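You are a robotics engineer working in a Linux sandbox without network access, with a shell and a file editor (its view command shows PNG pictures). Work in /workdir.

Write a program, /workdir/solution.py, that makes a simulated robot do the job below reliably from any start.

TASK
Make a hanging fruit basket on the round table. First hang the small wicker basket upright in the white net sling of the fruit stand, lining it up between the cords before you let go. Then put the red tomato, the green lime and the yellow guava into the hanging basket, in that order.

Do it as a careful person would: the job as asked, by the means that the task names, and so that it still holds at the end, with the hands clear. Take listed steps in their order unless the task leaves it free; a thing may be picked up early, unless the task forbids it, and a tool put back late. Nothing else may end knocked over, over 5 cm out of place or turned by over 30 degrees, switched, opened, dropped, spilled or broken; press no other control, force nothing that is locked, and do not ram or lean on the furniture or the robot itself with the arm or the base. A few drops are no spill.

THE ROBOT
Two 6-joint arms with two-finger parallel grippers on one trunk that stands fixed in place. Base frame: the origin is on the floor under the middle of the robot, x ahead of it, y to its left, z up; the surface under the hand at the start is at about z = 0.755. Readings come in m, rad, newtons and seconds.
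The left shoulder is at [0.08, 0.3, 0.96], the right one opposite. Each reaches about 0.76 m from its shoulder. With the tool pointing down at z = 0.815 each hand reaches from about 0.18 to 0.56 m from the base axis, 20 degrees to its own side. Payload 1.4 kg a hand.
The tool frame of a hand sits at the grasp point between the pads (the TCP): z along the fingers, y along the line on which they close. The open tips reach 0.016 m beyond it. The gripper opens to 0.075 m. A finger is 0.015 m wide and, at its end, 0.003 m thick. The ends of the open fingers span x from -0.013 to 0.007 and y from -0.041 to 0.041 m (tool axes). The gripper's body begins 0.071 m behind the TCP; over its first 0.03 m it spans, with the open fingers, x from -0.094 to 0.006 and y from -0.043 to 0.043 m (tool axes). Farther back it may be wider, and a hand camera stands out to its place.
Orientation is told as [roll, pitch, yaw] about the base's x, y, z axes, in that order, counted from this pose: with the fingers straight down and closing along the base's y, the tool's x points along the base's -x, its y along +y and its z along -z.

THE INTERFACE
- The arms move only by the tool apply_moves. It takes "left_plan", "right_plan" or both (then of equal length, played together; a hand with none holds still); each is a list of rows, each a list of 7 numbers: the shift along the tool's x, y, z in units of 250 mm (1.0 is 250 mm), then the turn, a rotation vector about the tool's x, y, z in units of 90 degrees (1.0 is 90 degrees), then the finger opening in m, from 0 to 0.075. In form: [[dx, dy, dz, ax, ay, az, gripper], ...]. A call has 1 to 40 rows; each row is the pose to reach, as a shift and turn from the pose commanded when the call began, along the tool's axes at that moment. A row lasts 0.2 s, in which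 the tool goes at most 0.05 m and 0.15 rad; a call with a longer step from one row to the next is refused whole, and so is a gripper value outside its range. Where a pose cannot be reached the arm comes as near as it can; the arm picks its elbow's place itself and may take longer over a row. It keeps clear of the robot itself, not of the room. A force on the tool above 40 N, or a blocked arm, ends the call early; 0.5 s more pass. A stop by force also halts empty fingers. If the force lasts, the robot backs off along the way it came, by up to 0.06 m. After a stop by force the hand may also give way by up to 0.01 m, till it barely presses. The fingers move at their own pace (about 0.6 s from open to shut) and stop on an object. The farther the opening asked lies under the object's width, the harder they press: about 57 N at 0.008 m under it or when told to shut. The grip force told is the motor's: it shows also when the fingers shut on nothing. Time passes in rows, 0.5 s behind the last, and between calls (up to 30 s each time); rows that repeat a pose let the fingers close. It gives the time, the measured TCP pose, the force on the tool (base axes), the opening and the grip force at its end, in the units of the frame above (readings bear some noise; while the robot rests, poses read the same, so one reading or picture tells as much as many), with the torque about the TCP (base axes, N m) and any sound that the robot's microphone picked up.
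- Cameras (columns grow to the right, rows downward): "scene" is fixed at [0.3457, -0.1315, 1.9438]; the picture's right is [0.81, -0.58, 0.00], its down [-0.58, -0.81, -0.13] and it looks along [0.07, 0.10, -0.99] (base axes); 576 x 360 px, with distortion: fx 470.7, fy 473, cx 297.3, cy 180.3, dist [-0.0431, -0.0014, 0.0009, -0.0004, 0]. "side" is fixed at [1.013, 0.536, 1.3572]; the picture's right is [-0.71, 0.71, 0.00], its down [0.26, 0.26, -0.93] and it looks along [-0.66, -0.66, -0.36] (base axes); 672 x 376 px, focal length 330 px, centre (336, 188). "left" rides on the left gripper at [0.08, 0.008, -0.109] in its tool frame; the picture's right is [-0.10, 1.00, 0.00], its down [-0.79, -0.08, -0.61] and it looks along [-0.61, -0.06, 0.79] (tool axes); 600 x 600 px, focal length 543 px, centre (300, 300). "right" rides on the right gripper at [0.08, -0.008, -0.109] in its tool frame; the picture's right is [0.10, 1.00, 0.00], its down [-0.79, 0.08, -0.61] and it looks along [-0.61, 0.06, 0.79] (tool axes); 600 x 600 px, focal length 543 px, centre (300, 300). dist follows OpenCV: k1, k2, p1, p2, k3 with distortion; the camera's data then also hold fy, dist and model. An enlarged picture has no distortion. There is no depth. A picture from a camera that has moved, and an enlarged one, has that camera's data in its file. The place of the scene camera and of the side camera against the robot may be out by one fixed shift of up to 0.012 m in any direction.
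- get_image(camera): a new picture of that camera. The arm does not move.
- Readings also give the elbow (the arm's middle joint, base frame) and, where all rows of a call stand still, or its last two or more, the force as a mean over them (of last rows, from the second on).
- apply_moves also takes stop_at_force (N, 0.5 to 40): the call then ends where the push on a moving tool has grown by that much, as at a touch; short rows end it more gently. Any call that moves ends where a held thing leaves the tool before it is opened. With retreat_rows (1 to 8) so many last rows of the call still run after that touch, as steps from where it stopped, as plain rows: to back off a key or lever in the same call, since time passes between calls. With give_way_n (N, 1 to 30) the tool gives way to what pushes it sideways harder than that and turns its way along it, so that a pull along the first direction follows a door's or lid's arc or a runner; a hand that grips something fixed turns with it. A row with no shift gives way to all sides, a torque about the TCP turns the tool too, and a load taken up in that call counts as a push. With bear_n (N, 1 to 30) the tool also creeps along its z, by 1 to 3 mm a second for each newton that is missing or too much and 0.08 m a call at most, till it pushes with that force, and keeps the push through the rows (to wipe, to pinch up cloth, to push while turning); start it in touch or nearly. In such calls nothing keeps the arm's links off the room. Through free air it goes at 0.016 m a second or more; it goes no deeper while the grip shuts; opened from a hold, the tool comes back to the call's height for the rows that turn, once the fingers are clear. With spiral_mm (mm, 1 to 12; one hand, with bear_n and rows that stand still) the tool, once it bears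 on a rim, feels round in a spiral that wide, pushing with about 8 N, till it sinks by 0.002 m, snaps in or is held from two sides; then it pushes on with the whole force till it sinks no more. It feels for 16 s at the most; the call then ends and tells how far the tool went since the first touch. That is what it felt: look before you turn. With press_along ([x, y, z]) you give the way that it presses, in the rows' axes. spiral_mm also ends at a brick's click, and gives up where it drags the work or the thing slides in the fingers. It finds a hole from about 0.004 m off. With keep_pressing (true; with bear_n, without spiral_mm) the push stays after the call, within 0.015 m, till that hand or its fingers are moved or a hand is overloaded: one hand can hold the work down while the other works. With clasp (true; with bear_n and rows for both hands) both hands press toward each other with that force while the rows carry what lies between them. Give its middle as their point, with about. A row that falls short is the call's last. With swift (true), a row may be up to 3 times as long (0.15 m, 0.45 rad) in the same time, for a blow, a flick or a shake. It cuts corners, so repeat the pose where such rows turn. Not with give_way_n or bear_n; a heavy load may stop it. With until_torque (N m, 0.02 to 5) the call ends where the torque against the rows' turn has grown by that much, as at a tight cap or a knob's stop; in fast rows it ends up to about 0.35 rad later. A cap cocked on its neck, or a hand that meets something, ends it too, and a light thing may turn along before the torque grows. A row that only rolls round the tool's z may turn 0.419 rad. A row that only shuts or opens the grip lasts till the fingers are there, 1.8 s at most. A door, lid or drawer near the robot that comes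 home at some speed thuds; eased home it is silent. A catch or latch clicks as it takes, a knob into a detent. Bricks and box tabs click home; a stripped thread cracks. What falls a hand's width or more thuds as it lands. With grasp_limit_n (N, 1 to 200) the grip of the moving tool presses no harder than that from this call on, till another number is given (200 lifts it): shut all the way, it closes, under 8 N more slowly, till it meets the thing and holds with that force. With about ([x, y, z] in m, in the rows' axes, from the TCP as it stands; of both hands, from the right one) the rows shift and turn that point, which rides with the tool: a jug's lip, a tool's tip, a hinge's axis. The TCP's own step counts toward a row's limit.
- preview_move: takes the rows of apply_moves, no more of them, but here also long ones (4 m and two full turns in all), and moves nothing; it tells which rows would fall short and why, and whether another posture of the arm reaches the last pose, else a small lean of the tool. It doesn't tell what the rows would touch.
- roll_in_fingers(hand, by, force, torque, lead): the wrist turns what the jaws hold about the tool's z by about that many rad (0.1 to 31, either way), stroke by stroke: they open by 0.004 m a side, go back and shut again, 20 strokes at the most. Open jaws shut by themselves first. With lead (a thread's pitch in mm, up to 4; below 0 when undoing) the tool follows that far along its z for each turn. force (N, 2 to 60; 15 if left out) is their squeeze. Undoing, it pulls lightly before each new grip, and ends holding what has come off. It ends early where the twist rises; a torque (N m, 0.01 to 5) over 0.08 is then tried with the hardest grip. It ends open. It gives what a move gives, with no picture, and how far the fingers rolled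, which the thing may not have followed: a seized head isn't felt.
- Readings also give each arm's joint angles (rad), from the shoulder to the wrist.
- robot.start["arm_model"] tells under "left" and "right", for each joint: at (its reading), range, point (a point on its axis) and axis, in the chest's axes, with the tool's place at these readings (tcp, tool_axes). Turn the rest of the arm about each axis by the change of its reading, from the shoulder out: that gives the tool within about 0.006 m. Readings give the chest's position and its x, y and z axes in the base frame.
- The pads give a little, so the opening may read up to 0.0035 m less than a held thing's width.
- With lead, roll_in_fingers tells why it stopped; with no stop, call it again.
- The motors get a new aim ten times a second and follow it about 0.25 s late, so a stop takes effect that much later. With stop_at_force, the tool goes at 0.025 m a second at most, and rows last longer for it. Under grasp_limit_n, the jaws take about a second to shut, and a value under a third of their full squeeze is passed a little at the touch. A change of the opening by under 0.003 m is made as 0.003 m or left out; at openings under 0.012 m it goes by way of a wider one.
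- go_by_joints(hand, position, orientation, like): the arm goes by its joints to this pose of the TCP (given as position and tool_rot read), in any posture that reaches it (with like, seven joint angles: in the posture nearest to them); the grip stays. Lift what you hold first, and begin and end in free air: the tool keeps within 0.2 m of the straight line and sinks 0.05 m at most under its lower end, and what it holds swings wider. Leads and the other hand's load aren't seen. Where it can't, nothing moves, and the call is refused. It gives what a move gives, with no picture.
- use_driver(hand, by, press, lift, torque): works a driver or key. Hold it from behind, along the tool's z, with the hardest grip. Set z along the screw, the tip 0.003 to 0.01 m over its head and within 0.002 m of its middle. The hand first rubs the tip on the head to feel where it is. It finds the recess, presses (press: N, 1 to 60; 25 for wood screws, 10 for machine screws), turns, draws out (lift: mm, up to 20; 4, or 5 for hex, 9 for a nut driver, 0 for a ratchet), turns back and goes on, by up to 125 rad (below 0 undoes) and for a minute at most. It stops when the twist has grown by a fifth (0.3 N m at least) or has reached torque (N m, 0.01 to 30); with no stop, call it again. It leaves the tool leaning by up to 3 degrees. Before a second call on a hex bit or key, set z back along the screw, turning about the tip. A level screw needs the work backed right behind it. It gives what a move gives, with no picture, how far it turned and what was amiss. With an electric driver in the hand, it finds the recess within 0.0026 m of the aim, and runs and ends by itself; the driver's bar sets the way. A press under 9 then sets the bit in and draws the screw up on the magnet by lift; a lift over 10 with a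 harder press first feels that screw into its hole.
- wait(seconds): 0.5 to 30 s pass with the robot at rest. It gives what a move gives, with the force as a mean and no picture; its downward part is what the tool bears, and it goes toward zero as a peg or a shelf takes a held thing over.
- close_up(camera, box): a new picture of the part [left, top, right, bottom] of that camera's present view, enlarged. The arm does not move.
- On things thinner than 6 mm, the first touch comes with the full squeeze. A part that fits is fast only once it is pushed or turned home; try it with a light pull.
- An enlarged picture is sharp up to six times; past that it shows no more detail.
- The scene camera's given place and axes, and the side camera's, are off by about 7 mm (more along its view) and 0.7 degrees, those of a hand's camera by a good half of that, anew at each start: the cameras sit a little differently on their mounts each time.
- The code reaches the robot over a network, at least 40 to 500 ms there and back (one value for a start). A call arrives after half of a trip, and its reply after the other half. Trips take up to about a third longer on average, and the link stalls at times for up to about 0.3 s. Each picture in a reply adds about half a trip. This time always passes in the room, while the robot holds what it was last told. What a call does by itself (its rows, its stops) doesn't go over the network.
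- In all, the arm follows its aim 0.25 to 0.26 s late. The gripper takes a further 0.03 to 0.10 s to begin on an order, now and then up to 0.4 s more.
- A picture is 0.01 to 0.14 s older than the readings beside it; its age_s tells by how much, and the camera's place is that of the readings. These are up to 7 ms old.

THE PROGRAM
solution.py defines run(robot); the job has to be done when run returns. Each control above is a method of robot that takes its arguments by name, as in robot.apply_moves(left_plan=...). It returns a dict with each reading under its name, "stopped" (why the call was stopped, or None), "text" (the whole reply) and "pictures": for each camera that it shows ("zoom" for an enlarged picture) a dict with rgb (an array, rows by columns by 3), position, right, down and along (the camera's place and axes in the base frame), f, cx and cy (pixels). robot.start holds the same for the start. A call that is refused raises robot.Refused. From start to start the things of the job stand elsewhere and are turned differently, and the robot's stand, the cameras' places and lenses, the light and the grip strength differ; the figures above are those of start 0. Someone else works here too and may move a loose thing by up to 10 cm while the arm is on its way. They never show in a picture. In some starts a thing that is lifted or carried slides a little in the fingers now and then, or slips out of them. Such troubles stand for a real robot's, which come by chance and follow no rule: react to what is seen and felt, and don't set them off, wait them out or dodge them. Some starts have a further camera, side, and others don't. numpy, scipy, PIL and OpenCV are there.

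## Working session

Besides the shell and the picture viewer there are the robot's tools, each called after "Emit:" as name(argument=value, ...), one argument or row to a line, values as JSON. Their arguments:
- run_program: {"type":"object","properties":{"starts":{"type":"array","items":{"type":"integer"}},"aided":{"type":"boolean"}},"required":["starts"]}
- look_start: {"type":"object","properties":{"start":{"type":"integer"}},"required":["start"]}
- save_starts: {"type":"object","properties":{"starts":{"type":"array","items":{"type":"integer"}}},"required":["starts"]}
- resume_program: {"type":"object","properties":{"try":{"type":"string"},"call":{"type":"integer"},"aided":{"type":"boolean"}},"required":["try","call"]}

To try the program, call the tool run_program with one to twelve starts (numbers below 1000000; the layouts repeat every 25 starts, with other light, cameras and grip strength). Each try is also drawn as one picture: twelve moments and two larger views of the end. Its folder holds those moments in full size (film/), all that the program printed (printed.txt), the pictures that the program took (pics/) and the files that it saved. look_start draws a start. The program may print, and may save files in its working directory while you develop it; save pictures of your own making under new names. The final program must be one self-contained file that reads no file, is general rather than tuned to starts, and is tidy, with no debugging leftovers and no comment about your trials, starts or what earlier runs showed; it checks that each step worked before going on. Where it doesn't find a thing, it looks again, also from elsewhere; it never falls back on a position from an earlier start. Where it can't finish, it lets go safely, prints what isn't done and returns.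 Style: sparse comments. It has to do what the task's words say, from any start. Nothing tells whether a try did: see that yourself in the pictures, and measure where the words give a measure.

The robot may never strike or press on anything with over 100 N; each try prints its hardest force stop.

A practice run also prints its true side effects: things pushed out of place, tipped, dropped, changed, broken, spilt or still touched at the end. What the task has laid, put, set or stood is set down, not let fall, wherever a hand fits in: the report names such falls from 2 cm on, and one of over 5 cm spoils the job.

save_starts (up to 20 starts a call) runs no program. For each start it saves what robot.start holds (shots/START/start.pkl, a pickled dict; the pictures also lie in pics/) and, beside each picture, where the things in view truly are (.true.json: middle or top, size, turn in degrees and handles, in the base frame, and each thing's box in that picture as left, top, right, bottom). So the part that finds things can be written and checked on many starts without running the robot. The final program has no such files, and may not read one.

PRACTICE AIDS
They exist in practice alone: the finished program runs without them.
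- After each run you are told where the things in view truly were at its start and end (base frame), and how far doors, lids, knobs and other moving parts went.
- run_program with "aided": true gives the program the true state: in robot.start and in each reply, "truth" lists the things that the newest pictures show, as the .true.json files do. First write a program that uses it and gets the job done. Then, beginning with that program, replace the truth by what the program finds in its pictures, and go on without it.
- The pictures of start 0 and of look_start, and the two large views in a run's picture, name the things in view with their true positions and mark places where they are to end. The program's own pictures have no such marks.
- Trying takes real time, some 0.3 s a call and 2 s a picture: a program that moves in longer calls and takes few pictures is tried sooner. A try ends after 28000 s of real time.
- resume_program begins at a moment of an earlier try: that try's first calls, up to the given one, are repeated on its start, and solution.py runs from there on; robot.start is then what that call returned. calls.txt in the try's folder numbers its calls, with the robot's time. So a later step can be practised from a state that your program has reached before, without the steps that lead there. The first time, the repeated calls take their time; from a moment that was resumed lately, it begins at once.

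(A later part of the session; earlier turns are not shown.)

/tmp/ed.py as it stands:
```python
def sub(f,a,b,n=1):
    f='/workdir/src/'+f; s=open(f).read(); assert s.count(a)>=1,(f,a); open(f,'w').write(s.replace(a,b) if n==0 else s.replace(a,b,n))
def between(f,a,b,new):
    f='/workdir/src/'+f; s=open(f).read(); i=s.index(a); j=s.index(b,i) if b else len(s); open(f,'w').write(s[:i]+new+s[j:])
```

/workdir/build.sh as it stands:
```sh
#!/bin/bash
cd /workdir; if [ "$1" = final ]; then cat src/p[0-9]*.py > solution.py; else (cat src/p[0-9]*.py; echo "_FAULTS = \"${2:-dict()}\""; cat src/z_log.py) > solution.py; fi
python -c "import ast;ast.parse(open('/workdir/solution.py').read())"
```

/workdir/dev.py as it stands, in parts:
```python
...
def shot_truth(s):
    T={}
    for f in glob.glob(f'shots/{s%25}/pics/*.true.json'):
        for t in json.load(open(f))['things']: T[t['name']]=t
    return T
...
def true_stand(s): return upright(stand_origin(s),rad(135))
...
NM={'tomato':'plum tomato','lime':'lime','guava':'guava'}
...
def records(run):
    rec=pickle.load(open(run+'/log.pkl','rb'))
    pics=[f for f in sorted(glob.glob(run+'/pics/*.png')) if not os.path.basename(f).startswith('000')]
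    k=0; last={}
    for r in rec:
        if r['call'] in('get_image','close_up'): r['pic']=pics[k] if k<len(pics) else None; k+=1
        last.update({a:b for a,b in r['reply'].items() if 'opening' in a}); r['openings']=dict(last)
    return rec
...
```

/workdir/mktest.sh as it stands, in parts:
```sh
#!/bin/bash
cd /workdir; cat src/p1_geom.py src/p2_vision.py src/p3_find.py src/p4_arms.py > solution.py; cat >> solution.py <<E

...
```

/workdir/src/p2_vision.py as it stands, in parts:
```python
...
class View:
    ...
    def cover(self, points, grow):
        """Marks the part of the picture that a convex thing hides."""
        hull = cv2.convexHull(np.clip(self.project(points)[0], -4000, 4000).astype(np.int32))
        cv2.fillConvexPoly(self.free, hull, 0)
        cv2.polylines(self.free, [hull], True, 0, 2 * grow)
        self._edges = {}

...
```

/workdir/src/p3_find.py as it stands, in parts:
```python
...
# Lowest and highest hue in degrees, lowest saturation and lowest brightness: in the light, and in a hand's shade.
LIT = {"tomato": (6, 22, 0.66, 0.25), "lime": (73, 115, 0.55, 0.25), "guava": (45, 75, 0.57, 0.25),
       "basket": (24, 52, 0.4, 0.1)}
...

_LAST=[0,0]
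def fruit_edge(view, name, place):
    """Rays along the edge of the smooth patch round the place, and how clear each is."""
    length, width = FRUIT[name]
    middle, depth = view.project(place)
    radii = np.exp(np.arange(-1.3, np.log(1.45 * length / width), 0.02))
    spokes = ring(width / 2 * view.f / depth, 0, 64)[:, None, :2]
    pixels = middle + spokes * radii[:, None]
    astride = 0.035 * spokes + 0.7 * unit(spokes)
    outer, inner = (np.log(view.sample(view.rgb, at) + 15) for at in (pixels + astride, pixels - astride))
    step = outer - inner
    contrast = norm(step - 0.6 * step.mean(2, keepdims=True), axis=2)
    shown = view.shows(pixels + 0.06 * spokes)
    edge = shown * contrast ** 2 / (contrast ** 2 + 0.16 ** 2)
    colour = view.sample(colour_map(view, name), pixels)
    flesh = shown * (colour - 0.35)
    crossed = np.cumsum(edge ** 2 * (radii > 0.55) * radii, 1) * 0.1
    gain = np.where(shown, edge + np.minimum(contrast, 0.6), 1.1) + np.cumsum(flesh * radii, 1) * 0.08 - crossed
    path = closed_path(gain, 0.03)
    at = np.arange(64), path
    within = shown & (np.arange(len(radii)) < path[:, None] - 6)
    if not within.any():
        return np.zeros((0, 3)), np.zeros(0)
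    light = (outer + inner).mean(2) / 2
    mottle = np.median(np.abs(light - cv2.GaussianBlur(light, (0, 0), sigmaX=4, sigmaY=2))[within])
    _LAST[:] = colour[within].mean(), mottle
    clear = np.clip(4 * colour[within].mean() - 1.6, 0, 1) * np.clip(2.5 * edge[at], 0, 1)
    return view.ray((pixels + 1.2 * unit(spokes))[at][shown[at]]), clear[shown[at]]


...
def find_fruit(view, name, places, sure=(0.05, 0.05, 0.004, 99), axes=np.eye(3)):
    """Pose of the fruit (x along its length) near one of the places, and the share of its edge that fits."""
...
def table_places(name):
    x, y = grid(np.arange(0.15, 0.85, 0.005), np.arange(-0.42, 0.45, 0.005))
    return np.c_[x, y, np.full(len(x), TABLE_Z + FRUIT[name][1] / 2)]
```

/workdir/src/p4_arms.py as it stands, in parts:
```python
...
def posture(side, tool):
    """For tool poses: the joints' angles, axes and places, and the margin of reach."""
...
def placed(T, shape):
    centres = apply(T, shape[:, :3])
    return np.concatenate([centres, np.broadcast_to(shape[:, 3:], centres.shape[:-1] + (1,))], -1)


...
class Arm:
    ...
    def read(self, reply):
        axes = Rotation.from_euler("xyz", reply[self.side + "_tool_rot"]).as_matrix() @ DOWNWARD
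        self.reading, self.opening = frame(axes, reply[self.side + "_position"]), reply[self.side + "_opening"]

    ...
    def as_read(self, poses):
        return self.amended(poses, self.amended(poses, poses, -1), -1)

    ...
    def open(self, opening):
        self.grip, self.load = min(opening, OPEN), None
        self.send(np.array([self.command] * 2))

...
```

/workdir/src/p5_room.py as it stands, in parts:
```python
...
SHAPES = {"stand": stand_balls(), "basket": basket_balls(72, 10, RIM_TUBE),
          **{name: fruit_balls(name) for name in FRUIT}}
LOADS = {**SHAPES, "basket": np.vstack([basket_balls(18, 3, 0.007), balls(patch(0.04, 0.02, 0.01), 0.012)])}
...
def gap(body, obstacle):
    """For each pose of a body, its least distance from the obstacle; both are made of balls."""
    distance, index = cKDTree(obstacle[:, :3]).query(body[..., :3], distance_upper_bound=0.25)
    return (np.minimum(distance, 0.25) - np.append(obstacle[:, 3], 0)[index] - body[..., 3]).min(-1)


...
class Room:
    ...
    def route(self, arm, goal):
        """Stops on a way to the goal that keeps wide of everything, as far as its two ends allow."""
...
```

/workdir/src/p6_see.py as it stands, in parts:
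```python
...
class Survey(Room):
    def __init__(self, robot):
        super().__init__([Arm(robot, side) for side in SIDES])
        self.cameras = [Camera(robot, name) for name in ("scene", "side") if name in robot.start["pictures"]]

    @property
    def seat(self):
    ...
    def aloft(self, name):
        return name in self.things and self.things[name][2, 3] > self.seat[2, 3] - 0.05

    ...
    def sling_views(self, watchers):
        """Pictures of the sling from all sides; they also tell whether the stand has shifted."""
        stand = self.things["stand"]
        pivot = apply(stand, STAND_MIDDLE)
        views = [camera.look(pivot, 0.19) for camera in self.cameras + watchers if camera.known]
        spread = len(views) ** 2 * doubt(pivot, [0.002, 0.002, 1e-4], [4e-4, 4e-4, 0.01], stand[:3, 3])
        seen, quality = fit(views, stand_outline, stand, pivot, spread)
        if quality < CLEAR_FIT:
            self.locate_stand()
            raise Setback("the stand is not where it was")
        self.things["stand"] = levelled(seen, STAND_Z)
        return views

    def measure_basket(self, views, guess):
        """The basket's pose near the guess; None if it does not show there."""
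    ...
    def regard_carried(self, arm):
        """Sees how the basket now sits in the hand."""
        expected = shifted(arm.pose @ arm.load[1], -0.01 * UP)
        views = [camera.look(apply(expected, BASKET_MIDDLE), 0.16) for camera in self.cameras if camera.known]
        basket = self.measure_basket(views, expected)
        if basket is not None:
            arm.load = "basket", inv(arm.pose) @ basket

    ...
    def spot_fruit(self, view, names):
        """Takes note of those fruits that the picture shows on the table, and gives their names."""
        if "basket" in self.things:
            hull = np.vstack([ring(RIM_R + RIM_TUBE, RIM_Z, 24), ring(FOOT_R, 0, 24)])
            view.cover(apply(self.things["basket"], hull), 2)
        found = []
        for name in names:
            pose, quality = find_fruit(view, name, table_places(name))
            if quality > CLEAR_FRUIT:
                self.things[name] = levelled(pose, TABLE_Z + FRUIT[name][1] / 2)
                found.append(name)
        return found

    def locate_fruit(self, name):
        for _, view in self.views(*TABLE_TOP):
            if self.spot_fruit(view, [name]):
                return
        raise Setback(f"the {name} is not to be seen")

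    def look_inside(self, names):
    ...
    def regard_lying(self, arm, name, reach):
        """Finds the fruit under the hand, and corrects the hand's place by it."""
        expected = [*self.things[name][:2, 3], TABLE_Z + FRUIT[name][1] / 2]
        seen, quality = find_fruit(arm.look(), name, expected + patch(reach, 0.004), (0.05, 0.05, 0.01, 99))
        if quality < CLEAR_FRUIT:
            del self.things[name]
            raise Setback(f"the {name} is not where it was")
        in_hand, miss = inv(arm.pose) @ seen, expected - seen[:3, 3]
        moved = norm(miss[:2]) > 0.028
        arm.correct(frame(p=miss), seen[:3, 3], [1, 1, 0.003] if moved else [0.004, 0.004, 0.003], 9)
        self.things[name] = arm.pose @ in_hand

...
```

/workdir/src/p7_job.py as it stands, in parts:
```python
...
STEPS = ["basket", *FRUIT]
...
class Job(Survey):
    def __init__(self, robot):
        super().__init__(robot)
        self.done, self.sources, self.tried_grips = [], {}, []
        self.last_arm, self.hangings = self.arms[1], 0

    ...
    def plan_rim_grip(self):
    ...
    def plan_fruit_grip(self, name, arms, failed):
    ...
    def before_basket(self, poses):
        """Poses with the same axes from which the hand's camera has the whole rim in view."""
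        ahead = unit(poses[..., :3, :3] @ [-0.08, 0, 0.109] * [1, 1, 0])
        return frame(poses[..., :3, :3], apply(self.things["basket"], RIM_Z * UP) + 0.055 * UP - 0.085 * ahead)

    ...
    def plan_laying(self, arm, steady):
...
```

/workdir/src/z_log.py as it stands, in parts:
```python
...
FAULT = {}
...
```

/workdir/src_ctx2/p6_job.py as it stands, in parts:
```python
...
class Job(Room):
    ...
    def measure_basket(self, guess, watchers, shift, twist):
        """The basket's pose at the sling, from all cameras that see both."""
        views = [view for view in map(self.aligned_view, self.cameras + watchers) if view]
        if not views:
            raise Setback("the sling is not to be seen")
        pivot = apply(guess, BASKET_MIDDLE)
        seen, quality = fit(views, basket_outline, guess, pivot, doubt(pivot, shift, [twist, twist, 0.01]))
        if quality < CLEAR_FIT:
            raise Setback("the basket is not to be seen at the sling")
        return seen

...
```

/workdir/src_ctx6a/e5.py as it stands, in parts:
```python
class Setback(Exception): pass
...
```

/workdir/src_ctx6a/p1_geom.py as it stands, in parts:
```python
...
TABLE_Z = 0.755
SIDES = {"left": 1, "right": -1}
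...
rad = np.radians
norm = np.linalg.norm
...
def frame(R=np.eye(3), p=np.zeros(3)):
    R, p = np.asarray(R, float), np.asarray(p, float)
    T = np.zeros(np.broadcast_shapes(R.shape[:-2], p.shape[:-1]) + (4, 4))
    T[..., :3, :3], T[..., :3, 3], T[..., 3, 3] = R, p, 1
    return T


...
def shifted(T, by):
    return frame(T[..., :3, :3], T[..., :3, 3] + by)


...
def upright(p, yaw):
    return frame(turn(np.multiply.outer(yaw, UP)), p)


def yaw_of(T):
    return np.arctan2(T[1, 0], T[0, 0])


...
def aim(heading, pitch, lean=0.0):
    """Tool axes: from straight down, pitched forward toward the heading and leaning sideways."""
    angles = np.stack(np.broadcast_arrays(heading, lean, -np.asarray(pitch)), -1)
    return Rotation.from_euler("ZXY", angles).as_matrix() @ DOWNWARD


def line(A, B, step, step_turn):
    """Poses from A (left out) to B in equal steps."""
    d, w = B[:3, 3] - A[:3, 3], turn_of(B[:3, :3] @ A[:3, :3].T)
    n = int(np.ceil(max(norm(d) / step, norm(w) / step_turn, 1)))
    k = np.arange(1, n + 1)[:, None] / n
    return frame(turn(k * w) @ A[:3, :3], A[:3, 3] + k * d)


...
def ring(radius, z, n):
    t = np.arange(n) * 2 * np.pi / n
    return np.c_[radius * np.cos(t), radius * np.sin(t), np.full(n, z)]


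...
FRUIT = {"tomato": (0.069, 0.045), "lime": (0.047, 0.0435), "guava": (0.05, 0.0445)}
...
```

```bash
cd /workdir && cat > /tmp/a.py <<'E'
exec(open('/tmp/ed.py').read())
sub('p3_find.py','_LAST=[0,0]\n','')
sub('p3_find.py','''    _LAST[:] = colour[within].mean(), mottle
    clear = np.clip(4 * colour[within].mean() - 1.6, 0, 1) * np.clip(2.5 * edge[at], 0, 1)
''','''    skin = np.clip([4 * colour[within].mean() - 1.6, (0.04 - mottle) / 0.012], 0, 1).prod()
    clear = skin * np.clip(2.5 * edge[at], 0, 1)
''')
sub('p3_find.py','"tomato": (6, 22, 0.66, 0.25)','"tomato": (6.5, 22, 0.62, 0.25)')
sub('p6_see.py','''if name in robot.start["pictures"]]
''','''if name in robot.start["pictures"]]
        self.bare = []  # places where a hand has looked for a fruit in vain
''')
sub('p6_see.py','''        found = []
        for name in names:
            pose, quality = find_fruit(view, name, table_places(name))
''','''        for first, second in itertools.combinations(self.bare, 2):
            if norm(first - second) < 0.03:
                view.cover(second + ring(0.025, 0, 12), 2)
        found = []
        for name in names:
            pose, quality = find_fruit(view, name, table_places(name))
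''')
sub('p6_see.py','''                return
        raise Setback(f"the {name} is not to be seen")''','''                return
        self.bare = []
        raise Setback(f"the {name} is not to be seen")''')
sub('p6_see.py','''            del self.things[name]
            raise''','''            self.bare.append(self.things.pop(name)[:3, 3])
            raise''')
sub('p7_job.py','''        self.tried_grips = []
''','''        self.tried_grips, self.bare = [], []
''')
E
python /tmp/a.py; ./build.sh; grep -E "measured|close|SETBACK" runs/030_start206/log.txt | tail -4 | cut -c1-120; python - <<'E'
import pickle
rec=pickle.load(open('/workdir/runs/030_start206/log.pkl','rb'))
for r in rec[-6:]: print(r['n'],r['call'],r['stack'][-4:],r['reply'].get('right_position'),r['reply'].get('right_wrist_force'))
E
```

```text
[152 247s] SETBACK the guava is not where it was
[157 252s] measured basket [112.3   1.  263.1] tilt 4.3
[166 269s] SETBACK the right arm was stopped: it fell short
[168 276s] SETBACK the right arm was stopped: it fell short
164 get_image ['advance', 'take_fruit', 'regard_lying', 'look'] None None
165 apply_moves ['take_fruit', 'nudge', 'follow', 'send'] [0.4859, -0.1103, 0.7926] [-10.4, -5.9, 13.9]
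166 apply_moves ['settle', 'nudge', 'follow', 'send'] [0.4901, -0.1003, 0.7914] [-3.7, -5.6, 13.4]
167 apply_moves ['leave', 'nudge', 'follow', 'send'] [0.4889, -0.1077, 0.7926] [1.8, 1.4, 3.7]
168 apply_moves ['face', 'travel', 'follow', 'send'] [0.3607, -0.1854, 1.1207] [-5.1, 1.6, -5.9]
169 apply_moves ['park', 'travel', 'follow', 'send'] [0.3726, -0.3586, 1.024] [2.6, 0.0, 3.6]
```

```bash
cd /workdir && cat >> src/z_log.py <<'E'
_oldstock = Job.stock_in_sling
def _stock(s):
    if FAULT.get('forget') and s.aloft('tomato'):
        for n in FRUIT:
            if n in s.things and not s.aloft(n) and FAULT.pop('forget_' + n, 0): del s.things[n]
    return _oldstock(s)
Job.stock_in_sling = _stock
E
./build.sh dev "dict(noside=1,forget=1,forget_lime=1,forget_guava=1)"
```

```text
(no output)
```

Emit:
run_program(
  starts=[206,202],
  aided=true,
)

```text
start 206: the program ran to its end; ended at 217 s after 132 calls; force stops 0; side effects: none; picture: runs/031_start206/film.png
truly, at the start (base frame, m): bread basket middle [0.528, 0.25, 0.789], turned 139.0 degrees; macrame banana stand middle [0.543, -0.048, 0.939], turned 135.0 degrees; plum tomato middle [0.268, 0.046, 0.778], turned -40.0 degrees; lime middle [0.344, 0.095, 0.777], turned -163.0 degrees; guava middle [0.442, 0.129, 0.777], turned -148.0 degrees; straw mat middle [0.61, -0.058, 0.757], turned 135.0 degrees; shopping note middle [0.731, 0.137, 0.755], its own corners [[0.796, 0.145, 0.755], [0.696, 0.192, 0.755], [0.666, 0.128, 0.755], [0.766, 0.082, 0.756]], 100% lying open
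truly, at the end (base frame, m): bread basket middle [0.506, -0.012, 1.02], turned 137.0 degrees; macrame banana stand middle [0.543, -0.048, 0.939], turned 135.0 degrees; plum tomato middle [0.507, 0.021, 1.015], turned -121.0 degrees; lime middle [0.538, -0.017, 1.013], turned 147.0 degrees; guava middle [0.481, -0.035, 1.017], turned -103.0 degrees
truly, parts that move: fan pull chain slides from 0 (shut) to 18 (open) mm: -0 at the start, -0 to -0 on the way, -0 at the end
The basket hangs in the sling with the fruit in it.

start 202: the program ran to its end; ended at 185 s after 133 calls; force stops 0; side effects: none; picture: runs/031_start202/film.png
truly, at the start (base frame, m): bread basket middle [0.556, 0.224, 0.789], turned -129.0 degrees; macrame banana stand middle [0.578, -0.083, 0.939], turned 135.0 degrees; plum tomato middle [0.288, 0.018, 0.778], turned 102.0 degrees; lime middle [0.463, 0.105, 0.777], turned -89.0 degrees; guava middle [0.38, 0.069, 0.777], turned 65.0 degrees; straw mat middle [0.646, -0.093, 0.757], turned 135.0 degrees; shopping note middle [0.766, 0.102, 0.755], its own corners [[0.831, 0.11, 0.755], [0.731, 0.157, 0.755], [0.702, 0.093, 0.755], [0.801, 0.047, 0.756]], 100% lying open
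truly, at the end (base frame, m): bread basket middle [0.542, -0.047, 1.02], turned -128.0 degrees; macrame banana stand middle [0.578, -0.083, 0.939], turned 135.0 degrees; plum tomato middle [0.562, -0.022, 1.014], turned 67.0 degrees; lime middle [0.512, -0.021, 1.016], turned -92.0 degrees; guava middle [0.558, -0.085, 1.016], turned -6.0 degrees
truly, parts that move: fan pull chain slides from 0 (shut) to 18 (open) mm: -0 at the start, -0 to -0 on the way, -0 at the end
The basket hangs in the sling with the fruit in it.
```

```bash
cd /workdir && for s in 206 202; do grep -E " fruit .*(guava|lime)" runs/031_start$s/log.txt | cut -c1-125 | awk '{ if ($0 !~ /q 1.00/ || $0 ~ /left/) print }' | head -14; echo; done
```

```text
[45 60s]  fruit scene q 0.59 guava [256.1 -51.3  18.4] yaw -137 | true [258.6 -53.7  18. ] tilt 0 yaw -148.0
[72 108s]  fruit scene q 0.59 guava [256.2 -51.2  18.4] yaw -137 | true [258.6 -53.7  18. ] tilt 0 yaw -148.0
[99 154s]  fruit scene q 0.61 guava [256.1 -51.5  18.4] yaw -137 | true [258.6 -53.7  18. ] tilt 0 yaw -148.0
[100 154s]  fruit scene q 0.61 guava [256.1 -51.5  18.3] yaw -137 | true [258.6 -53.7  18. ] tilt 0 yaw -148.0
[102 160s]  fruit scene q 0.62 guava [256.3 -51.6  18.4] yaw -135 | true [258.6 -53.7  18. ] tilt 0 yaw -148.0
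[104 163s]  fruit left q 0.88 guava [264.6 -52.6  20.3] yaw -155 | true [258.6 -53.7  18. ] tilt 0 yaw -148.0

[45 52s]  fruit scene q 0.00 lime [134.4 557.6  17.8] yaw 0 | true [276.3 -51.6  18. ] tilt 0 yaw -89.0
[72 92s]  fruit scene q 0.00 lime [133.2 558.   17.8] yaw 0 | true [276.3 -51.6  18. ] tilt 0 yaw -89.0
[73 92s]  fruit scene q 0.00 lime [133.2 558.   17.8] yaw 0 | true [276.3 -51.6  18. ] tilt 0 yaw -89.0
[75 96s]  fruit scene q 0.00 lime [133.2 558.   17.8] yaw 0 | true [276.3 -51.6  18. ] tilt 0 yaw -89.0
[77 99s]  fruit left q 1.00 lime [277.4 -48.3  16.5] yaw -81 | true [276.3 -51.6  18. ] tilt 0 yaw -89.0
```

```bash
cd /workdir; ./build.sh; cp -r src src_ctx6b
```

```text
(no output)
```

Emit:
run_program(
  starts=[215,218,219,221,222,223,224,231,227,237,234,239],
)

```text
start 215: the program ran to its end; ended at 197 s after 149 calls; force stops 0; side effects: none; picture: runs/032_start215/film.png
truly, at the start (base frame, m): bread basket middle [0.558, 0.234, 0.789], turned 154.0 degrees; macrame banana stand middle [0.578, -0.083, 0.939], turned 135.0 degrees; plum tomato middle [0.358, -0.133, 0.778], turned -97.0 degrees; lime middle [0.45, 0.117, 0.777], turned 124.0 degrees; guava middle [0.294, 0.018, 0.777], turned 47.0 degrees; straw mat middle [0.646, -0.093, 0.757], turned 135.0 degrees; shopping note middle [0.766, 0.102, 0.755], its own corners [[0.831, 0.11, 0.755], [0.731, 0.157, 0.755], [0.702, 0.093, 0.755], [0.801, 0.047, 0.756]], 100% lying open
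truly, at the end (base frame, m): bread basket middle [0.54, -0.045, 1.019], turned 159.0 degrees; macrame banana stand middle [0.578, -0.083, 0.939], turned 135.0 degrees; plum tomato middle [0.558, -0.016, 1.018], turned -122.0 degrees; lime middle [0.565, -0.077, 1.01], turned 93.0 degrees; guava middle [0.519, -0.08, 1.015], turned -8.0 degrees
truly, parts that move: fan pull chain slides from 0 (shut) to 18 (open) mm: -0 at the start, -0 to -0 on the way, -0 at the end
Setback: the fingers missed the basket.
The basket hangs in the sling with the fruit in it.

start 218: the program ran to its end; ended at 195 s after 140 calls; force stops 0; side effects: none; picture: runs/032_start218/film.png
truly, at the start (base frame, m): bread basket middle [0.566, 0.198, 0.789], turned 135.0 degrees; macrame banana stand middle [0.578, -0.083, 0.939], turned 135.0 degrees; plum tomato middle [0.276, 0.014, 0.778], turned -82.0 degrees; lime middle [0.37, 0.095, 0.777], turned 112.0 degrees; guava middle [0.409, 0.027, 0.777], turned 133.0 degrees; straw mat middle [0.646, -0.093, 0.757], turned 135.0 degrees; shopping note middle [0.766, 0.102, 0.755], its own corners [[0.831, 0.11, 0.755], [0.731, 0.157, 0.755], [0.702, 0.093, 0.755], [0.801, 0.047, 0.756]], 100% lying open
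truly, at the end (base frame, m): bread basket middle [0.54, -0.046, 1.019], turned 134.0 degrees; macrame banana stand middle [0.578, -0.083, 0.939], turned 135.0 degrees; plum tomato middle [0.578, -0.038, 1.013], turned -102.0 degrees; lime middle [0.546, -0.087, 1.011], turned -25.0 degrees; guava middle [0.531, -0.043, 1.015], turned -179.0 degrees
truly, parts that move: fan pull chain slides from 0 (shut) to 18 (open) mm: -0 at the start, -0 to -0 on the way, -0 at the end
Setback: the right arm was stopped: it fell short.
The basket hangs in the sling with the fruit in it.

start 219: the program ran to its end; ended at 203 s after 142 calls; force stops 0; side effects: none; picture: runs/032_start219/film.png
truly, at the start (base frame, m): bread basket middle [0.553, 0.297, 0.789], turned 126.0 degrees; macrame banana stand middle [0.578, -0.013, 0.939], turned 135.0 degrees; plum tomato middle [0.326, 0.005, 0.778], turned 171.0 degrees; lime middle [0.45, 0.175, 0.777], turned 80.0 degrees; guava middle [0.382, 0.13, 0.777], turned -123.0 degrees; straw mat middle [0.646, -0.022, 0.757], turned 135.0 degrees
truly, at the end (base frame, m): bread basket middle [0.541, 0.025, 1.019], turned 112.0 degrees; macrame banana stand middle [0.578, -0.013, 0.939], turned 135.0 degrees; plum tomato middle [0.576, 0.028, 1.013], turned -109.0 degrees; lime middle [0.542, -0.017, 1.013], turned -28.0 degrees; guava middle [0.529, 0.026, 1.015], turned -176.0 degrees
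truly, parts that move: fan pull chain slides from 0 (shut) to 18 (open) mm: -0 at the start, -0 to -0 on the way, -0 at the end
The basket hangs in the sling with the fruit in it.

start 221: the program ran to its end; ended at 203 s after 146 calls; force stops 0; side effects: none; picture: runs/032_start221/film.png
truly, at the start (base frame, m): bread basket middle [0.581, 0.202, 0.789], turned 45.0 degrees; macrame banana stand middle [0.578, -0.083, 0.939], turned 135.0 degrees; plum tomato middle [0.351, -0.076, 0.778], turned 69.0 degrees; lime middle [0.486, 0.088, 0.777], turned 55.0 degrees; guava middle [0.373, 0.042, 0.777], turned -124.0 degrees; straw mat middle [0.646, -0.093, 0.757], turned 135.0 degrees; shopping note middle [0.766, 0.102, 0.755], its own corners [[0.831, 0.11, 0.755], [0.731, 0.157, 0.755], [0.702, 0.093, 0.755], [0.801, 0.047, 0.756]], 100% lying open
truly, at the end (base frame, m): bread basket middle [0.54, -0.046, 1.019], turned 47.0 degrees; macrame banana stand middle [0.578, -0.083, 0.939], turned 135.0 degrees; plum tomato middle [0.568, -0.021, 1.017], turned 93.0 degrees; lime middle [0.54, -0.087, 1.012], turned 103.0 degrees; guava middle [0.525, -0.043, 1.016], turned -138.0 degrees
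truly, parts that move: fan pull chain slides from 0 (shut) to 18 (open) mm: -0 at the start, -0 to -0 on the way, -0 at the end
The basket hangs in the sling with the fruit in it.

start 222: the program ran to its end; ended at 221 s after 134 calls; force stops 0; side effects: none; picture: runs/032_start222/film.png
truly, at the start (base frame, m): bread basket middle [0.6, 0.258, 0.789], turned 114.0 degrees; macrame banana stand middle [0.614, -0.048, 0.939], turned 135.0 degrees; plum tomato middle [0.384, -0.067, 0.778], turned -102.0 degrees; lime middle [0.427, 0.116, 0.777], turned 112.0 degrees; guava middle [0.339, 0.055, 0.777], turned -35.0 degrees; straw mat middle [0.681, -0.058, 0.757], turned 135.0 degrees
truly, at the end (base frame, m): bread basket middle [0.578, -0.012, 1.02], turned 127.0 degrees; macrame banana stand middle [0.613, -0.048, 0.939], turned 135.0 degrees; plum tomato middle [0.578, 0.014, 1.017], turned -118.0 degrees; lime middle [0.573, -0.051, 1.012], turned -17.0 degrees; guava middle [0.54, -0.024, 1.013], turned -36.0 degrees
truly, parts that move: fan pull chain slides from 0 (shut) to 18 (open) mm: -0 at the start, -0 to -0 on the way, -0 at the end
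The basket hangs in the sling with the fruit in it.

start 223: the program ran to its end; ended at 252 s after 137 calls; force stops 0; side effects: none; picture: runs/032_start223/film.png
truly, at the start (base frame, m): bread basket middle [0.509, 0.236, 0.789], turned -52.0 degrees; macrame banana stand middle [0.578, -0.083, 0.939], turned 135.0 degrees; plum tomato middle [0.262, -0.047, 0.778], turned 143.0 degrees; lime middle [0.395, 0.136, 0.777], turned -50.0 degrees; guava middle [0.408, 0.047, 0.777], turned -29.0 degrees; straw mat middle [0.646, -0.093, 0.757], turned 135.0 degrees; shopping note middle [0.766, 0.102, 0.755], its own corners [[0.831, 0.11, 0.755], [0.731, 0.157, 0.755], [0.702, 0.093, 0.755], [0.801, 0.047, 0.756]], 100% lying open
truly, at the end (base frame, m): bread basket middle [0.541, -0.045, 1.019], turned -47.0 degrees; macrame banana stand middle [0.578, -0.083, 0.939], turned 135.0 degrees; plum tomato middle [0.571, -0.033, 1.015], turned 68.0 degrees; lime middle [0.54, -0.087, 1.012], turned -127.0 degrees; guava middle [0.519, -0.048, 1.016], turned -8.0 degrees
truly, parts that move: fan pull chain slides from 0 (shut) to 18 (open) mm: -0 at the start, -0 to -0 on the way, -0 at the end
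The basket hangs in the sling with the fruit in it.

start 224: the program ran to its end; ended at 199 s after 139 calls; force stops 0; side effects: none; picture: runs/032_start224/film.png
truly, at the start (base frame, m): bread basket middle [0.566, 0.221, 0.789], turned -131.0 degrees; macrame banana stand middle [0.578, -0.083, 0.939], turned 135.0 degrees; plum tomato middle [0.303, -0.07, 0.778], turned -93.0 degrees; lime middle [0.456, 0.098, 0.777], turned 81.0 degrees; guava middle [0.36, 0.049, 0.777], turned 12.0 degrees; straw mat middle [0.646, -0.093, 0.757], turned 135.0 degrees; shopping note middle [0.766, 0.102, 0.755], its own corners [[0.831, 0.11, 0.755], [0.731, 0.157, 0.755], [0.702, 0.093, 0.755], [0.801, 0.047, 0.756]], 100% lying open
truly, at the end (base frame, m): bread basket middle [0.54, -0.046, 1.02], turned -124.0 degrees; macrame banana stand middle [0.578, -0.083, 0.939], turned 135.0 degrees; plum tomato middle [0.57, -0.029, 1.019], turned -125.0 degrees; lime middle [0.549, -0.08, 1.013], turned 76.0 degrees; guava middle [0.513, -0.039, 1.017], turned 3.0 degrees
truly, parts that move: fan pull chain slides from 0 (shut) to 18 (open) mm: -0 at the start, -0 to -0 on the way, -0 at the end
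The basket hangs in the sling with the fruit in it.

start 231: the program ran to its end; ended at 237 s after 140 calls; force stops 0; side effects: none; picture: runs/032_start231/film.png
truly, at the start (base frame, m): bread basket middle [0.528, 0.25, 0.789], turned 139.0 degrees; macrame banana stand middle [0.543, -0.048, 0.939], turned 135.0 degrees; plum tomato middle [0.268, 0.046, 0.778], turned -40.0 degrees; lime middle [0.344, 0.095, 0.777], turned -163.0 degrees; guava middle [0.442, 0.129, 0.777], turned -148.0 degrees; straw mat middle [0.61, -0.058, 0.757], turned 135.0 degrees; shopping note middle [0.731, 0.137, 0.755], its own corners [[0.796, 0.145, 0.755], [0.696, 0.192, 0.755], [0.666, 0.128, 0.755], [0.766, 0.082, 0.756]], 100% lying open
truly, at the end (base frame, m): bread basket middle [0.506, -0.013, 1.02], turned 142.0 degrees; macrame banana stand middle [0.543, -0.048, 0.939], turned 135.0 degrees; plum tomato middle [0.543, -0.019, 1.015], turned -146.0 degrees; lime middle [0.519, 0.026, 1.012], turned -147.0 degrees; guava middle [0.474, -0.036, 1.019], turned 133.0 degrees
truly, parts that move: fan pull chain slides from 0 (shut) to 18 (open) mm: -0 at the start, -0 to -0 on the way, -0 at the end
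The basket hangs in the sling with the fruit in it.

start 227: the program ran to its end; ended at 207 s after 133 calls; force stops 0; side effects: none; picture: runs/032_start227/film.png
truly, at the start (base frame, m): bread basket middle [0.556, 0.224, 0.789], turned -129.0 degrees; macrame banana stand middle [0.578, -0.083, 0.939], turned 135.0 degrees; plum tomato middle [0.288, 0.018, 0.778], turned 102.0 degrees; lime middle [0.463, 0.105, 0.777], turned -89.0 degrees; guava middle [0.38, 0.069, 0.777], turned 65.0 degrees; straw mat middle [0.646, -0.093, 0.757], turned 135.0 degrees; shopping note middle [0.766, 0.102, 0.755], its own corners [[0.831, 0.11, 0.755], [0.731, 0.157, 0.755], [0.702, 0.093, 0.755], [0.801, 0.047, 0.756]], 100% lying open
truly, at the end (base frame, m): bread basket middle [0.544, -0.05, 1.021], turned -123.0 degrees; macrame banana stand middle [0.579, -0.083, 0.939], turned 135.0 degrees; plum tomato middle [0.524, -0.019, 1.01], turned 53.0 degrees; lime middle [0.568, -0.033, 1.017], turned -134.0 degrees; guava middle [0.533, -0.079, 1.019], turned 29.0 degrees
truly, parts that move: fan pull chain slides from 0 (shut) to 18 (open) mm: -0 at the start, -0 to -0 on the way, -0 at the end
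The basket hangs in the sling with the fruit in it.

start 237: the program ran to its end; ended at 203 s after 139 calls; force stops 0; side effects: none; picture: runs/032_start237/film.png
truly, at the start (base frame, m): bread basket middle [0.506, 0.181, 0.789], turned -43.0 degrees; macrame banana stand middle [0.543, -0.119, 0.939], turned 135.0 degrees; plum tomato middle [0.303, -0.138, 0.778], turned 96.0 degrees; lime middle [0.355, 0.089, 0.777], turned -136.0 degrees; guava middle [0.44, 0.062, 0.777], turned 129.0 degrees; straw mat middle [0.61, -0.128, 0.757], turned 135.0 degrees; shopping note middle [0.731, 0.066, 0.755], its own corners [[0.796, 0.075, 0.755], [0.696, 0.121, 0.755], [0.666, 0.058, 0.755], [0.766, 0.011, 0.756]], 100% lying open
truly, at the end (base frame, m): bread basket middle [0.506, -0.082, 1.02], turned -39.0 degrees; macrame banana stand middle [0.543, -0.119, 0.939], turned 135.0 degrees; plum tomato middle [0.542, -0.081, 1.013], turned -57.0 degrees; lime middle [0.496, -0.055, 1.015], turned -147.0 degrees; guava middle [0.515, -0.12, 1.014], turned 153.0 degrees; straw mat middle [0.61, -0.128, 0.757], turned 135.0 degrees
truly, parts that move: fan pull chain slides from 0 (shut) to 18 (open) mm: -0 at the start, -0 to -0 on the way, -0 at the end
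The basket hangs in the sling with the fruit in it.

start 234: the program ran to its end; ended at 194 s after 136 calls; force stops 0; side effects: none; picture: runs/032_start234/film.png
truly, at the start (base frame, m): bread basket middle [0.538, 0.25, 0.789], turned 140.0 degrees; macrame banana stand middle [0.578, -0.083, 0.939], turned 135.0 degrees; plum tomato middle [0.293, -0.031, 0.778], turned -133.0 degrees; lime middle [0.411, 0.156, 0.777], turned -100.0 degrees; guava middle [0.368, 0.084, 0.777], turned 8.0 degrees; straw mat middle [0.646, -0.093, 0.757], turned 135.0 degrees; shopping note middle [0.766, 0.102, 0.755], its own corners [[0.831, 0.11, 0.755], [0.731, 0.157, 0.755], [0.702, 0.093, 0.755], [0.801, 0.047, 0.756]], 100% lying open
truly, at the end (base frame, m): bread basket middle [0.542, -0.047, 1.021], turned 145.0 degrees; macrame banana stand middle [0.578, -0.083, 0.939], turned 135.0 degrees; plum tomato middle [0.571, -0.029, 1.017], turned 158.0 degrees; lime middle [0.504, -0.054, 1.013], turned 107.0 degrees; guava middle [0.548, -0.085, 1.017], turned 16.0 degrees
truly, parts that move: fan pull chain slides from 0 (shut) to 18 (open) mm: -0 at the start, -0 to -0 on the way, -0 at the end
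The basket hangs in the sling with the fruit in it.

start 239: the program ran to its end; ended at 253 s after 140 calls; force stops 0; side effects: none; picture: runs/032_start239/film.png
truly, at the start (base frame, m): bread basket middle [0.563, 0.219, 0.789], turned 145.0 degrees; macrame banana stand middle [0.578, -0.083, 0.939], turned 135.0 degrees; plum tomato middle [0.34, -0.043, 0.778], turned -155.0 degrees; lime middle [0.378, 0.112, 0.777], turned -40.0 degrees; guava middle [0.429, 0.046, 0.777], turned -91.0 degrees; straw mat middle [0.646, -0.093, 0.757], turned 135.0 degrees; shopping note middle [0.766, 0.102, 0.755], its own corners [[0.831, 0.11, 0.755], [0.731, 0.157, 0.755], [0.702, 0.093, 0.755], [0.801, 0.047, 0.756]], 100% lying open
truly, at the end (base frame, m): bread basket middle [0.541, -0.047, 1.02], turned 141.0 degrees; macrame banana stand middle [0.578, -0.083, 0.939], turned 135.0 degrees; plum tomato middle [0.573, -0.033, 1.016], turned -131.0 degrees; lime middle [0.56, -0.083, 1.016], turned 0.0 degrees; guava middle [0.504, -0.039, 1.016], turned -83.0 degrees
truly, parts that move: fan pull chain slides from 0 (shut) to 18 (open) mm: -0 at the start, -0 to -0 on the way, -0 at the end
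The basket hangs in the sling with the fruit in it.
```

```bash
cd /workdir; grep -B7 -A3 SETBACK runs/032_start218/log.txt | cut -c1-150; echo; grep -E "fit baske|close|SETB" runs/032_start215/log.txt | head -10 | cut -c1-120; python - <<'E'
exec(open('/workdir/dev.py').read())
rec=records('runs/032_start218')
n=int([l for l in open('runs/032_start218/log.txt') if 'SETBACK' in l][0].split()[0][1:])
for r in rec[n-4:n+2]:
    if r['call']=='apply_moves':
        c=r['arms']['right'][2]; rp=r['reply']
        print(r['n'],r['stack'][-5:-1],'cmd before',c[:3,3],'->',rp['right_position'],rp['right_tool_rot'],rp['right_wrist_force'],rp['right_joint angles'])
        if r['n']==n: print(rp['text'][:500]); print(r['pic'] if 'pic' in r else '')
E
```

```text
[109 142s]  fruit scene q 1.00 guava [260.5  43.6  18.8] yaw 141
[111 150s]  fruit right q 1.00 guava [260.3  45.   22.8] yaw 142
[111 150s]  bias right by [ 0.8  1.1 -4.6] [ 0.7 -0.1 -0.4 -3.2 -0.5 -1.8] [-23.5  -0.8   4.4]
[114 152s]  fruit right q 1.00 guava [260.8  44.   20.5] yaw 141
[114 152s]  bias right by [-0.7 -0.6 -2.2] [ 0.7  0.  -0.4 -3.2 -0.5 -1.8] [-23.9  -0.8   4.1]
[119 160s] close right opening 0.0433 tcp [266.8  48.6  24.3] head -37 pitch 20
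[120 162s] plan [124.    0.1 286.4] head 29 pitch 53 lean 5 {'basket': 13, 'tomato': 6, 'lime': 5}
[121 168s] SETBACK the right arm was stopped: it fell short
[121 168s] plan [124.    0.1 286.4] head 29 pitch 53 lean 5 {'basket': 13, 'tomato': 6, 'lime': 5}
[123 174s]  fruit right q 1.00 guava [132.5  76.9 350.5] yaw -146
[123 174s]  fit baske 1 q 0.30 d [2.2 3.2 0.5] [-0.3  0.9  0. ] right

[4 0s]  fit baske 1 q 0.33 d [-3.4  1.9 -0. ] [ 0. -0.  0.] scene
[10 14s]  fit baske 1 q 0.34 d [ 5.6 -2.7 -0.3] [ 0.3  0.1 -0.1] left
[12 17s]  fit baske 1 q 0.32 d [-1.9  0.5 -6.7] [ 0.2  0.4 -0.1] left
[15 22s] close left opening 0.0 tcp [ 331.9 -279.2   34.6] head -16 pitch 57
[16 23s] SETBACK the fingers missed the basket
[19 27s]  fit baske 1 q 0.37 d [2.9 0.3 0.2] [ 0. -0. -0.] scene
[21 29s]  fit baske 1 q 0.35 d [ 6.3 -4.  -0.1] [ 0.4  0.2 -0.2] left
[24 33s]  fit baske 1 q 0.30 d [0.6 1.2 0.5] [-0.   0.2  0. ] left
[27 38s] close left opening 0.0108 tcp [ 335.7 -223.5   43.8] head -15 pitch 58
[37 48s]  fit baske 3 q 0.33 d [-5.   4.8 -3.5] [-0.9 -5.   0. ] right
118 ['take_fruit', 'grasp', 'new', 'close'] cmd before [0.4187 0.0215 0.7692] -> [0.4068, 0.0168, 0.7781] [-0.053, -0.337, -0.677] [-3.2, -3.1, 0.4] [0.77, 0.981, 0.0, 1.166, 1.007, 1.911, 1.459]
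119 ['take_fruit', 'grasp', 'new', 'close'] cmd before [0.4187 0.0215 0.7692] -> [0.4068, 0.0168, 0.7781] [-0.053, -0.337, -0.677] [-2.9, -2.8, 0.1] [0.77, 0.981, 0.0, 1.166, 1.007, 1.911, 1.459]
120 ['grasp', 'leave', 'nudge', 'follow'] cmd before [0.4187 0.0215 0.7692] -> [0.4022, 0.0137, 0.8222] [-0.093, -0.332, -0.661] [0.2, 0.9, -3.9] [0.773, 0.941, 0.0, 1.063, 1.187, 1.911, 1.459]
121 ['_lay', 'lay_fruit', 'travel', 'follow'] cmd before [0.415  0.0216 0.8274] -> [0.3753, 0.0016, 1.0517] [-0.288, -0.564, 0.223] [-1.2, 0.2, -2.8] [0.916, 0.648, 0.0, 0.707, 1.531, 2.149, 0.7]
t: 168.3
left_position: [0.3669, 0.3737, 1.0277]
left_tool_rot: [-0.031, -0.674, 0.035]
left_wrist_force: [0.2, -1.1, 0.1]
left_moment: [0.01, 0.02, 0.02]
left_opening: 0.075
left_gripper_force: 0.1
left_joint angles: [-0.311, -0.251, 0.0, 1.95, 0.796, 1.37, -0.22]
left_elbow: [0.017, 0.286, 1.2161]
right_position: [0.3753, 0.0016, 1.0517]
right_tool_rot: [-0.288, -0.564, 0.223]
right_wrist_force: [-1.2, 0.2, -2.8]
right_moment: [-0.01, -0.01, -0.03]
right_opening: 0.0433
right_gripper_force: 5.

122 ['_lay', 'lay_fruit', 'travel', 'follow'] cmd before [0.3753 0.0016 1.0517] -> [0.4699, -0.0988, 1.0972] [0.199, -0.846, 0.33] [-3.7, -0.3, -2.8] [0.398, 0.159, 0.0, 1.386, 0.744, 1.422, 0.045]
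```

```bash
cd /workdir && python - <<'E'
exec(open('/workdir/dev.py').read())
rec=records('runs/032_start218'); r=rec[120]; print(r['n'], r['reply']['text'][500:][-420:])
class R: start=pickle.load(open('shots/18/start.pkl','rb'))
j=Job(R); j.things=dict(r['things'])
for a in j.arms:
    a.errors,a.spread,a.command,a.mount=r['arms'][a.side]; a.read(rec[119]['reply'])
arm=j.arms[1]; arm.load=r['held'][1]; arm.grip=0.
goal=j.before_basket(j.plan_laying(arm,0)); vias=j.route(arm,goal)
stops=[arm.command,*(arm.as_read(p) for p in vias)]
path=np.concatenate([line(a,b,.022,.088) for a,b in itertools.pairwise(stops)]); print(len(path),len(vias))
ang,ax,pl,m=posture('right',path)
for k in range(0,len(path),3): print(k,path[k,:3,3],ang[k].round(2),m[k].round(3))
print(path[-1,:3,3])
E
tail -n +121 runs/032_start218/calls.txt | head -3 | cut -c1-300
```

```text
121 ght_joint angles: [0.916, 0.648, 0.0, 0.707, 1.531, 2.149, 0.7]
right_elbow: [0.1692, -0.1582, 1.1701]
right hand out of reach, approached as far as the arm can: row 15 (row 15: joint 4 at its end (1 is at the shoulder); short by 0.012 m and 0.017 rad)
right joints allow a turn about the tool's z of: [1.396, -0.175]
chest position: [0.0001, -0.0, 0.9601]
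chest axes: [[1.0, 0.0, 0.0], [0.0, 1.0, 0.0], [0.0, 0.0, 1.0]]
23 3
0 [0.4086 0.0237 0.8346] [0.8  0.92 1.05 1.16 1.98 1.43] 0.032
3 [0.3893 0.0302 0.8564] [0.9  0.96 0.92 1.33 2.14 1.37] 0.02
6 [0.3812 0.0256 0.9035] [0.94 0.85 0.95 1.35 2.2  1.22] 0.018
9 [0.3788 0.0155 0.9634] [0.94 0.69 0.99 1.34 2.21 1.01] 0.02
12 [0.3764 0.0054 1.0232] [0.93 0.58 0.95 1.36 2.19 0.8 ] 0.017
15 [ 0.3739 -0.0047  1.0831] [0.92 0.53 0.79 1.45 2.14 0.6 ] 0.009
18 [ 0.4166 -0.0435  1.0864] [0.72 0.26 1.21 1.01 1.9  0.31] 0.05
21 [ 0.4593 -0.0823  1.0897] [0.49 0.17 1.38 0.77 1.56 0.1 ] 0.071
[ 0.4736 -0.0952  1.0908]
121 168.3 s apply_moves
122 174.1 s apply_moves
123 174.2 s get_image
```

```bash
cd /workdir && sed -n 10,16p runs/032_start215/calls.txt; cat > solution.py <<'E'
def run(robot):
    def show(tag, r=None):
        p = robot.close_up(camera="scene", box=[144, 90, 432, 270])
        b = [t for t in p["truth"] if t["name"] == "bread basket"]
        print(tag, r and r["left_position"], b and (b[0]["centre"], b[0]["yaw"], b[0]["tilt"]))
    show("start")
    for k in range(7):
        r = robot.apply_moves(left_plan=[[0.005 / 0.25, 0, 0.0086 / 0.25, 0, 0, 0, 0.05]])
        show(k, r)
E
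```

```text
10 14.6 s get_image
11 16.8 s apply_moves
12 16.9 s get_image
13 19.2 s apply_moves
14 20.7 s apply_moves
15 21.9 s apply_moves
16 23.3 s apply_moves
```

Emit:
resume_program(
  try="runs/032_start215",
  call=12,
  aided=true,
)

```text
start 215: the program ran to its end; ended at 23 s after 15 calls; force stops 0; side effects: none; picture: runs/033_start215/film.png
truly, at the start (base frame, m): bread basket middle [0.558, 0.234, 0.789], turned 154.0 degrees; macrame banana stand middle [0.578, -0.083, 0.939], turned 135.0 degrees; plum tomato middle [0.358, -0.133, 0.778], turned -97.0 degrees; lime middle [0.45, 0.117, 0.777], turned 124.0 degrees; guava middle [0.294, 0.018, 0.777], turned 47.0 degrees; straw mat middle [0.646, -0.093, 0.757], turned 135.0 degrees; shopping note middle [0.766, 0.102, 0.755], its own corners [[0.831, 0.11, 0.755], [0.731, 0.157, 0.755], [0.702, 0.093, 0.755], [0.801, 0.047, 0.756]], 100% lying open
truly, at the end (base frame, m): bread basket middle [0.514, 0.202, 0.789], turned 154.0 degrees; macrame banana stand middle [0.578, -0.083, 0.939], turned 135.0 degrees; plum tomato middle [0.358, -0.133, 0.778], turned -97.0 degrees; lime middle [0.45, 0.117, 0.777], turned 124.0 degrees; guava middle [0.294, 0.018, 0.777], turned 47.0 degrees; shopping note middle [0.766, 0.102, 0.755], its own corners [[0.831, 0.11, 0.755], [0.731, 0.157, 0.755], [0.702, 0.093, 0.755], [0.801, 0.047, 0.756]], 100% lying open; straw mat middle [0.646, -0.093, 0.757], turned 135.0 degrees
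start None ([0.514, 0.202, 0.789], 154.0, 0)
0 [0.5558, 0.3334, 0.8462] ([0.514, 0.202, 0.789], 154.0, 0)
1 [0.5578, 0.3284, 0.8383] ([0.514, 0.202, 0.789], 154.0, 0)
2 [0.5604, 0.3248, 0.8295] ([0.514, 0.202, 0.789], 154.0, 0)
3 [0.5637, 0.3208, 0.8207] ([0.514, 0.202, 0.789], 154.0, 0)
4 [0.5662, 0.3166, 0.8121] ([0.514, 0.202, 0.789], 154.0, 0)
5 [0.5703, 0.3123, 0.8039] ([0.514, 0.202, 0.789], 154.0, 0)
6 [0.5735, 0.3082, 0.7951] ([0.514, 0.202, 0.789], 154.0, 0)
```

```bash
cd /workdir && cat > /tmp/a.py <<'E'
exec(open('/tmp/ed.py').read())
sub('p6_see.py','''        spread = len(views) ** 2''','''        if not views:
            return views
        spread = len(views) ** 2''')
sub('p6_see.py','''        basket = self.measure_basket(views, expected)
        if basket is not None:''','''        basket = self.measure_basket(views, expected) if views else None
        if basket is not None:''')
E
python /tmp/a.py; ./build.sh; cat > /tmp/t9.py <<'E'
exec(open('dev.py').read())
class R: start=pickle.load(open('shots/0/start.pkl','rb'))
j=Job(R); rng=np.random.default_rng(1); bad=[]; n=0
for a in j.arms: a.reading=frame(aim(0.0, rad(35)), [0.36, 0.37 * SIDES[a.side], 1.02])
for s in range(25):
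    T=shot_truth(s); base={'stand':true_stand(s),'basket':upright([*T['bread basket']['centre'][:2],TABLE_Z],0.)}
    for f in FRUIT: base[f]=upright(T[NM[f]]['centre'],rad(T[NM[f]].get('yaw',T[NM[f]].get('turn',0))))
    for name in STEPS:
        for k in range(2):
            j.things=dict(base)
            if name!='basket':
                j.things['basket']=j.seat
                for e in STEPS[1:STEPS.index(name)]: del j.things[e]
            while True:
                a=rng.uniform(0,7); P=shifted(base[name],rng.uniform(.05,.1)*np.array([np.cos(a),np.sin(a),0]))
                if min(gap(placed(P,LOADS[name]),placed(p,SHAPES[o])) for o,p in j.things.items() if o!=name)>.015: break
            j.things[name]=P; n+=1
            try: j.plan_rim_grip() if name=='basket' else j.plan_fruit_grip(name,j.arms,[])
            except Setback as e: bad.append((s,name,P[:2,3].round(2).tolist(),round(np.degrees(yaw_of(P)))))
print(n,len(bad),bad)
E
time python /tmp/t9.py
```

```text
200 1 [(13, 'guava', [0.17, 0.0], 38)]
real	1m4.036s
user	1m4.654s
sys	0m0.148s
```

```bash
cd /workdir && ./build.sh final && cp -r src src_ctx6c && cp solution.py solution_final_v1.py; wc -l solution.py; grep -nE "open\(|pickle|_LAST|truth|FAULT|import " solution.py; grep -n "#" solution.py | cut -c1-130; awk 'length>120' solution.py | wc -l
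```

```text
1487 solution.py
2:import contextlib
3:import itertools
5:import cv2
6:import numpy as np
7:from scipy.optimize import least_squares
8:from scipy.spatial import cKDTree
9:from scipy.spatial.transform import Rotation
726:    def open(self, opening):
1159:            arm.open(opening)
1172:        arm.open(0.04 if name == "basket" else arm.opening + PLAY)
1456:                    arm.open(OPEN)
25:# ---------------------------------------------------------------- poses (4 x 4, or stacks of them)
104:# ---------------------------------------------------------------- shapes of the things
153:# Length and width.
155:# The egg that fits each fruit's outline: three diameters, and how it narrows toward one end.
203:# ---------------------------------------------------------------- pictures
278:# ---------------------------------------------------------------- fitting an outline to pictures
383:# ---------------------------------------------------------------- finding things
385:# Lowest and highest hue in degrees, lowest saturation and lowest brightness: in the light, and in a hand's shade.
542:# ---------------------------------------------------------------- the arms
549:# Errors of the six joint readings and of the arm's place in the room: at first, and anew between two looks.
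631:        self.load = None  # the held thing's name and its pose in the hand
632:        self.way_out = None  # the last pose in free air, while the hand is close to something
771:# ---------------------------------------------------------------- keeping clear
848:            if arm.load:  # it stays over the table
898:# ---------------------------------------------------------------- keeping track of the things
901:TABLE_TOP = np.array([0.45, 0.0, 0.78]), 0.33  # middle and radius of the part that is searched
913:        self.bare = []  # places where a hand has looked for a fruit in vain
1096:# ---------------------------------------------------------------- the job
1155:        if arm.opening > HELD_WIDTH[name][1]:  # the tips may rest on something
1176:    # ------------------------------------------------------------ the basket
1268:    # ------------------------------------------------------------ the fruit
1376:    # ------------------------------------------------------------ the course of the work
0
```

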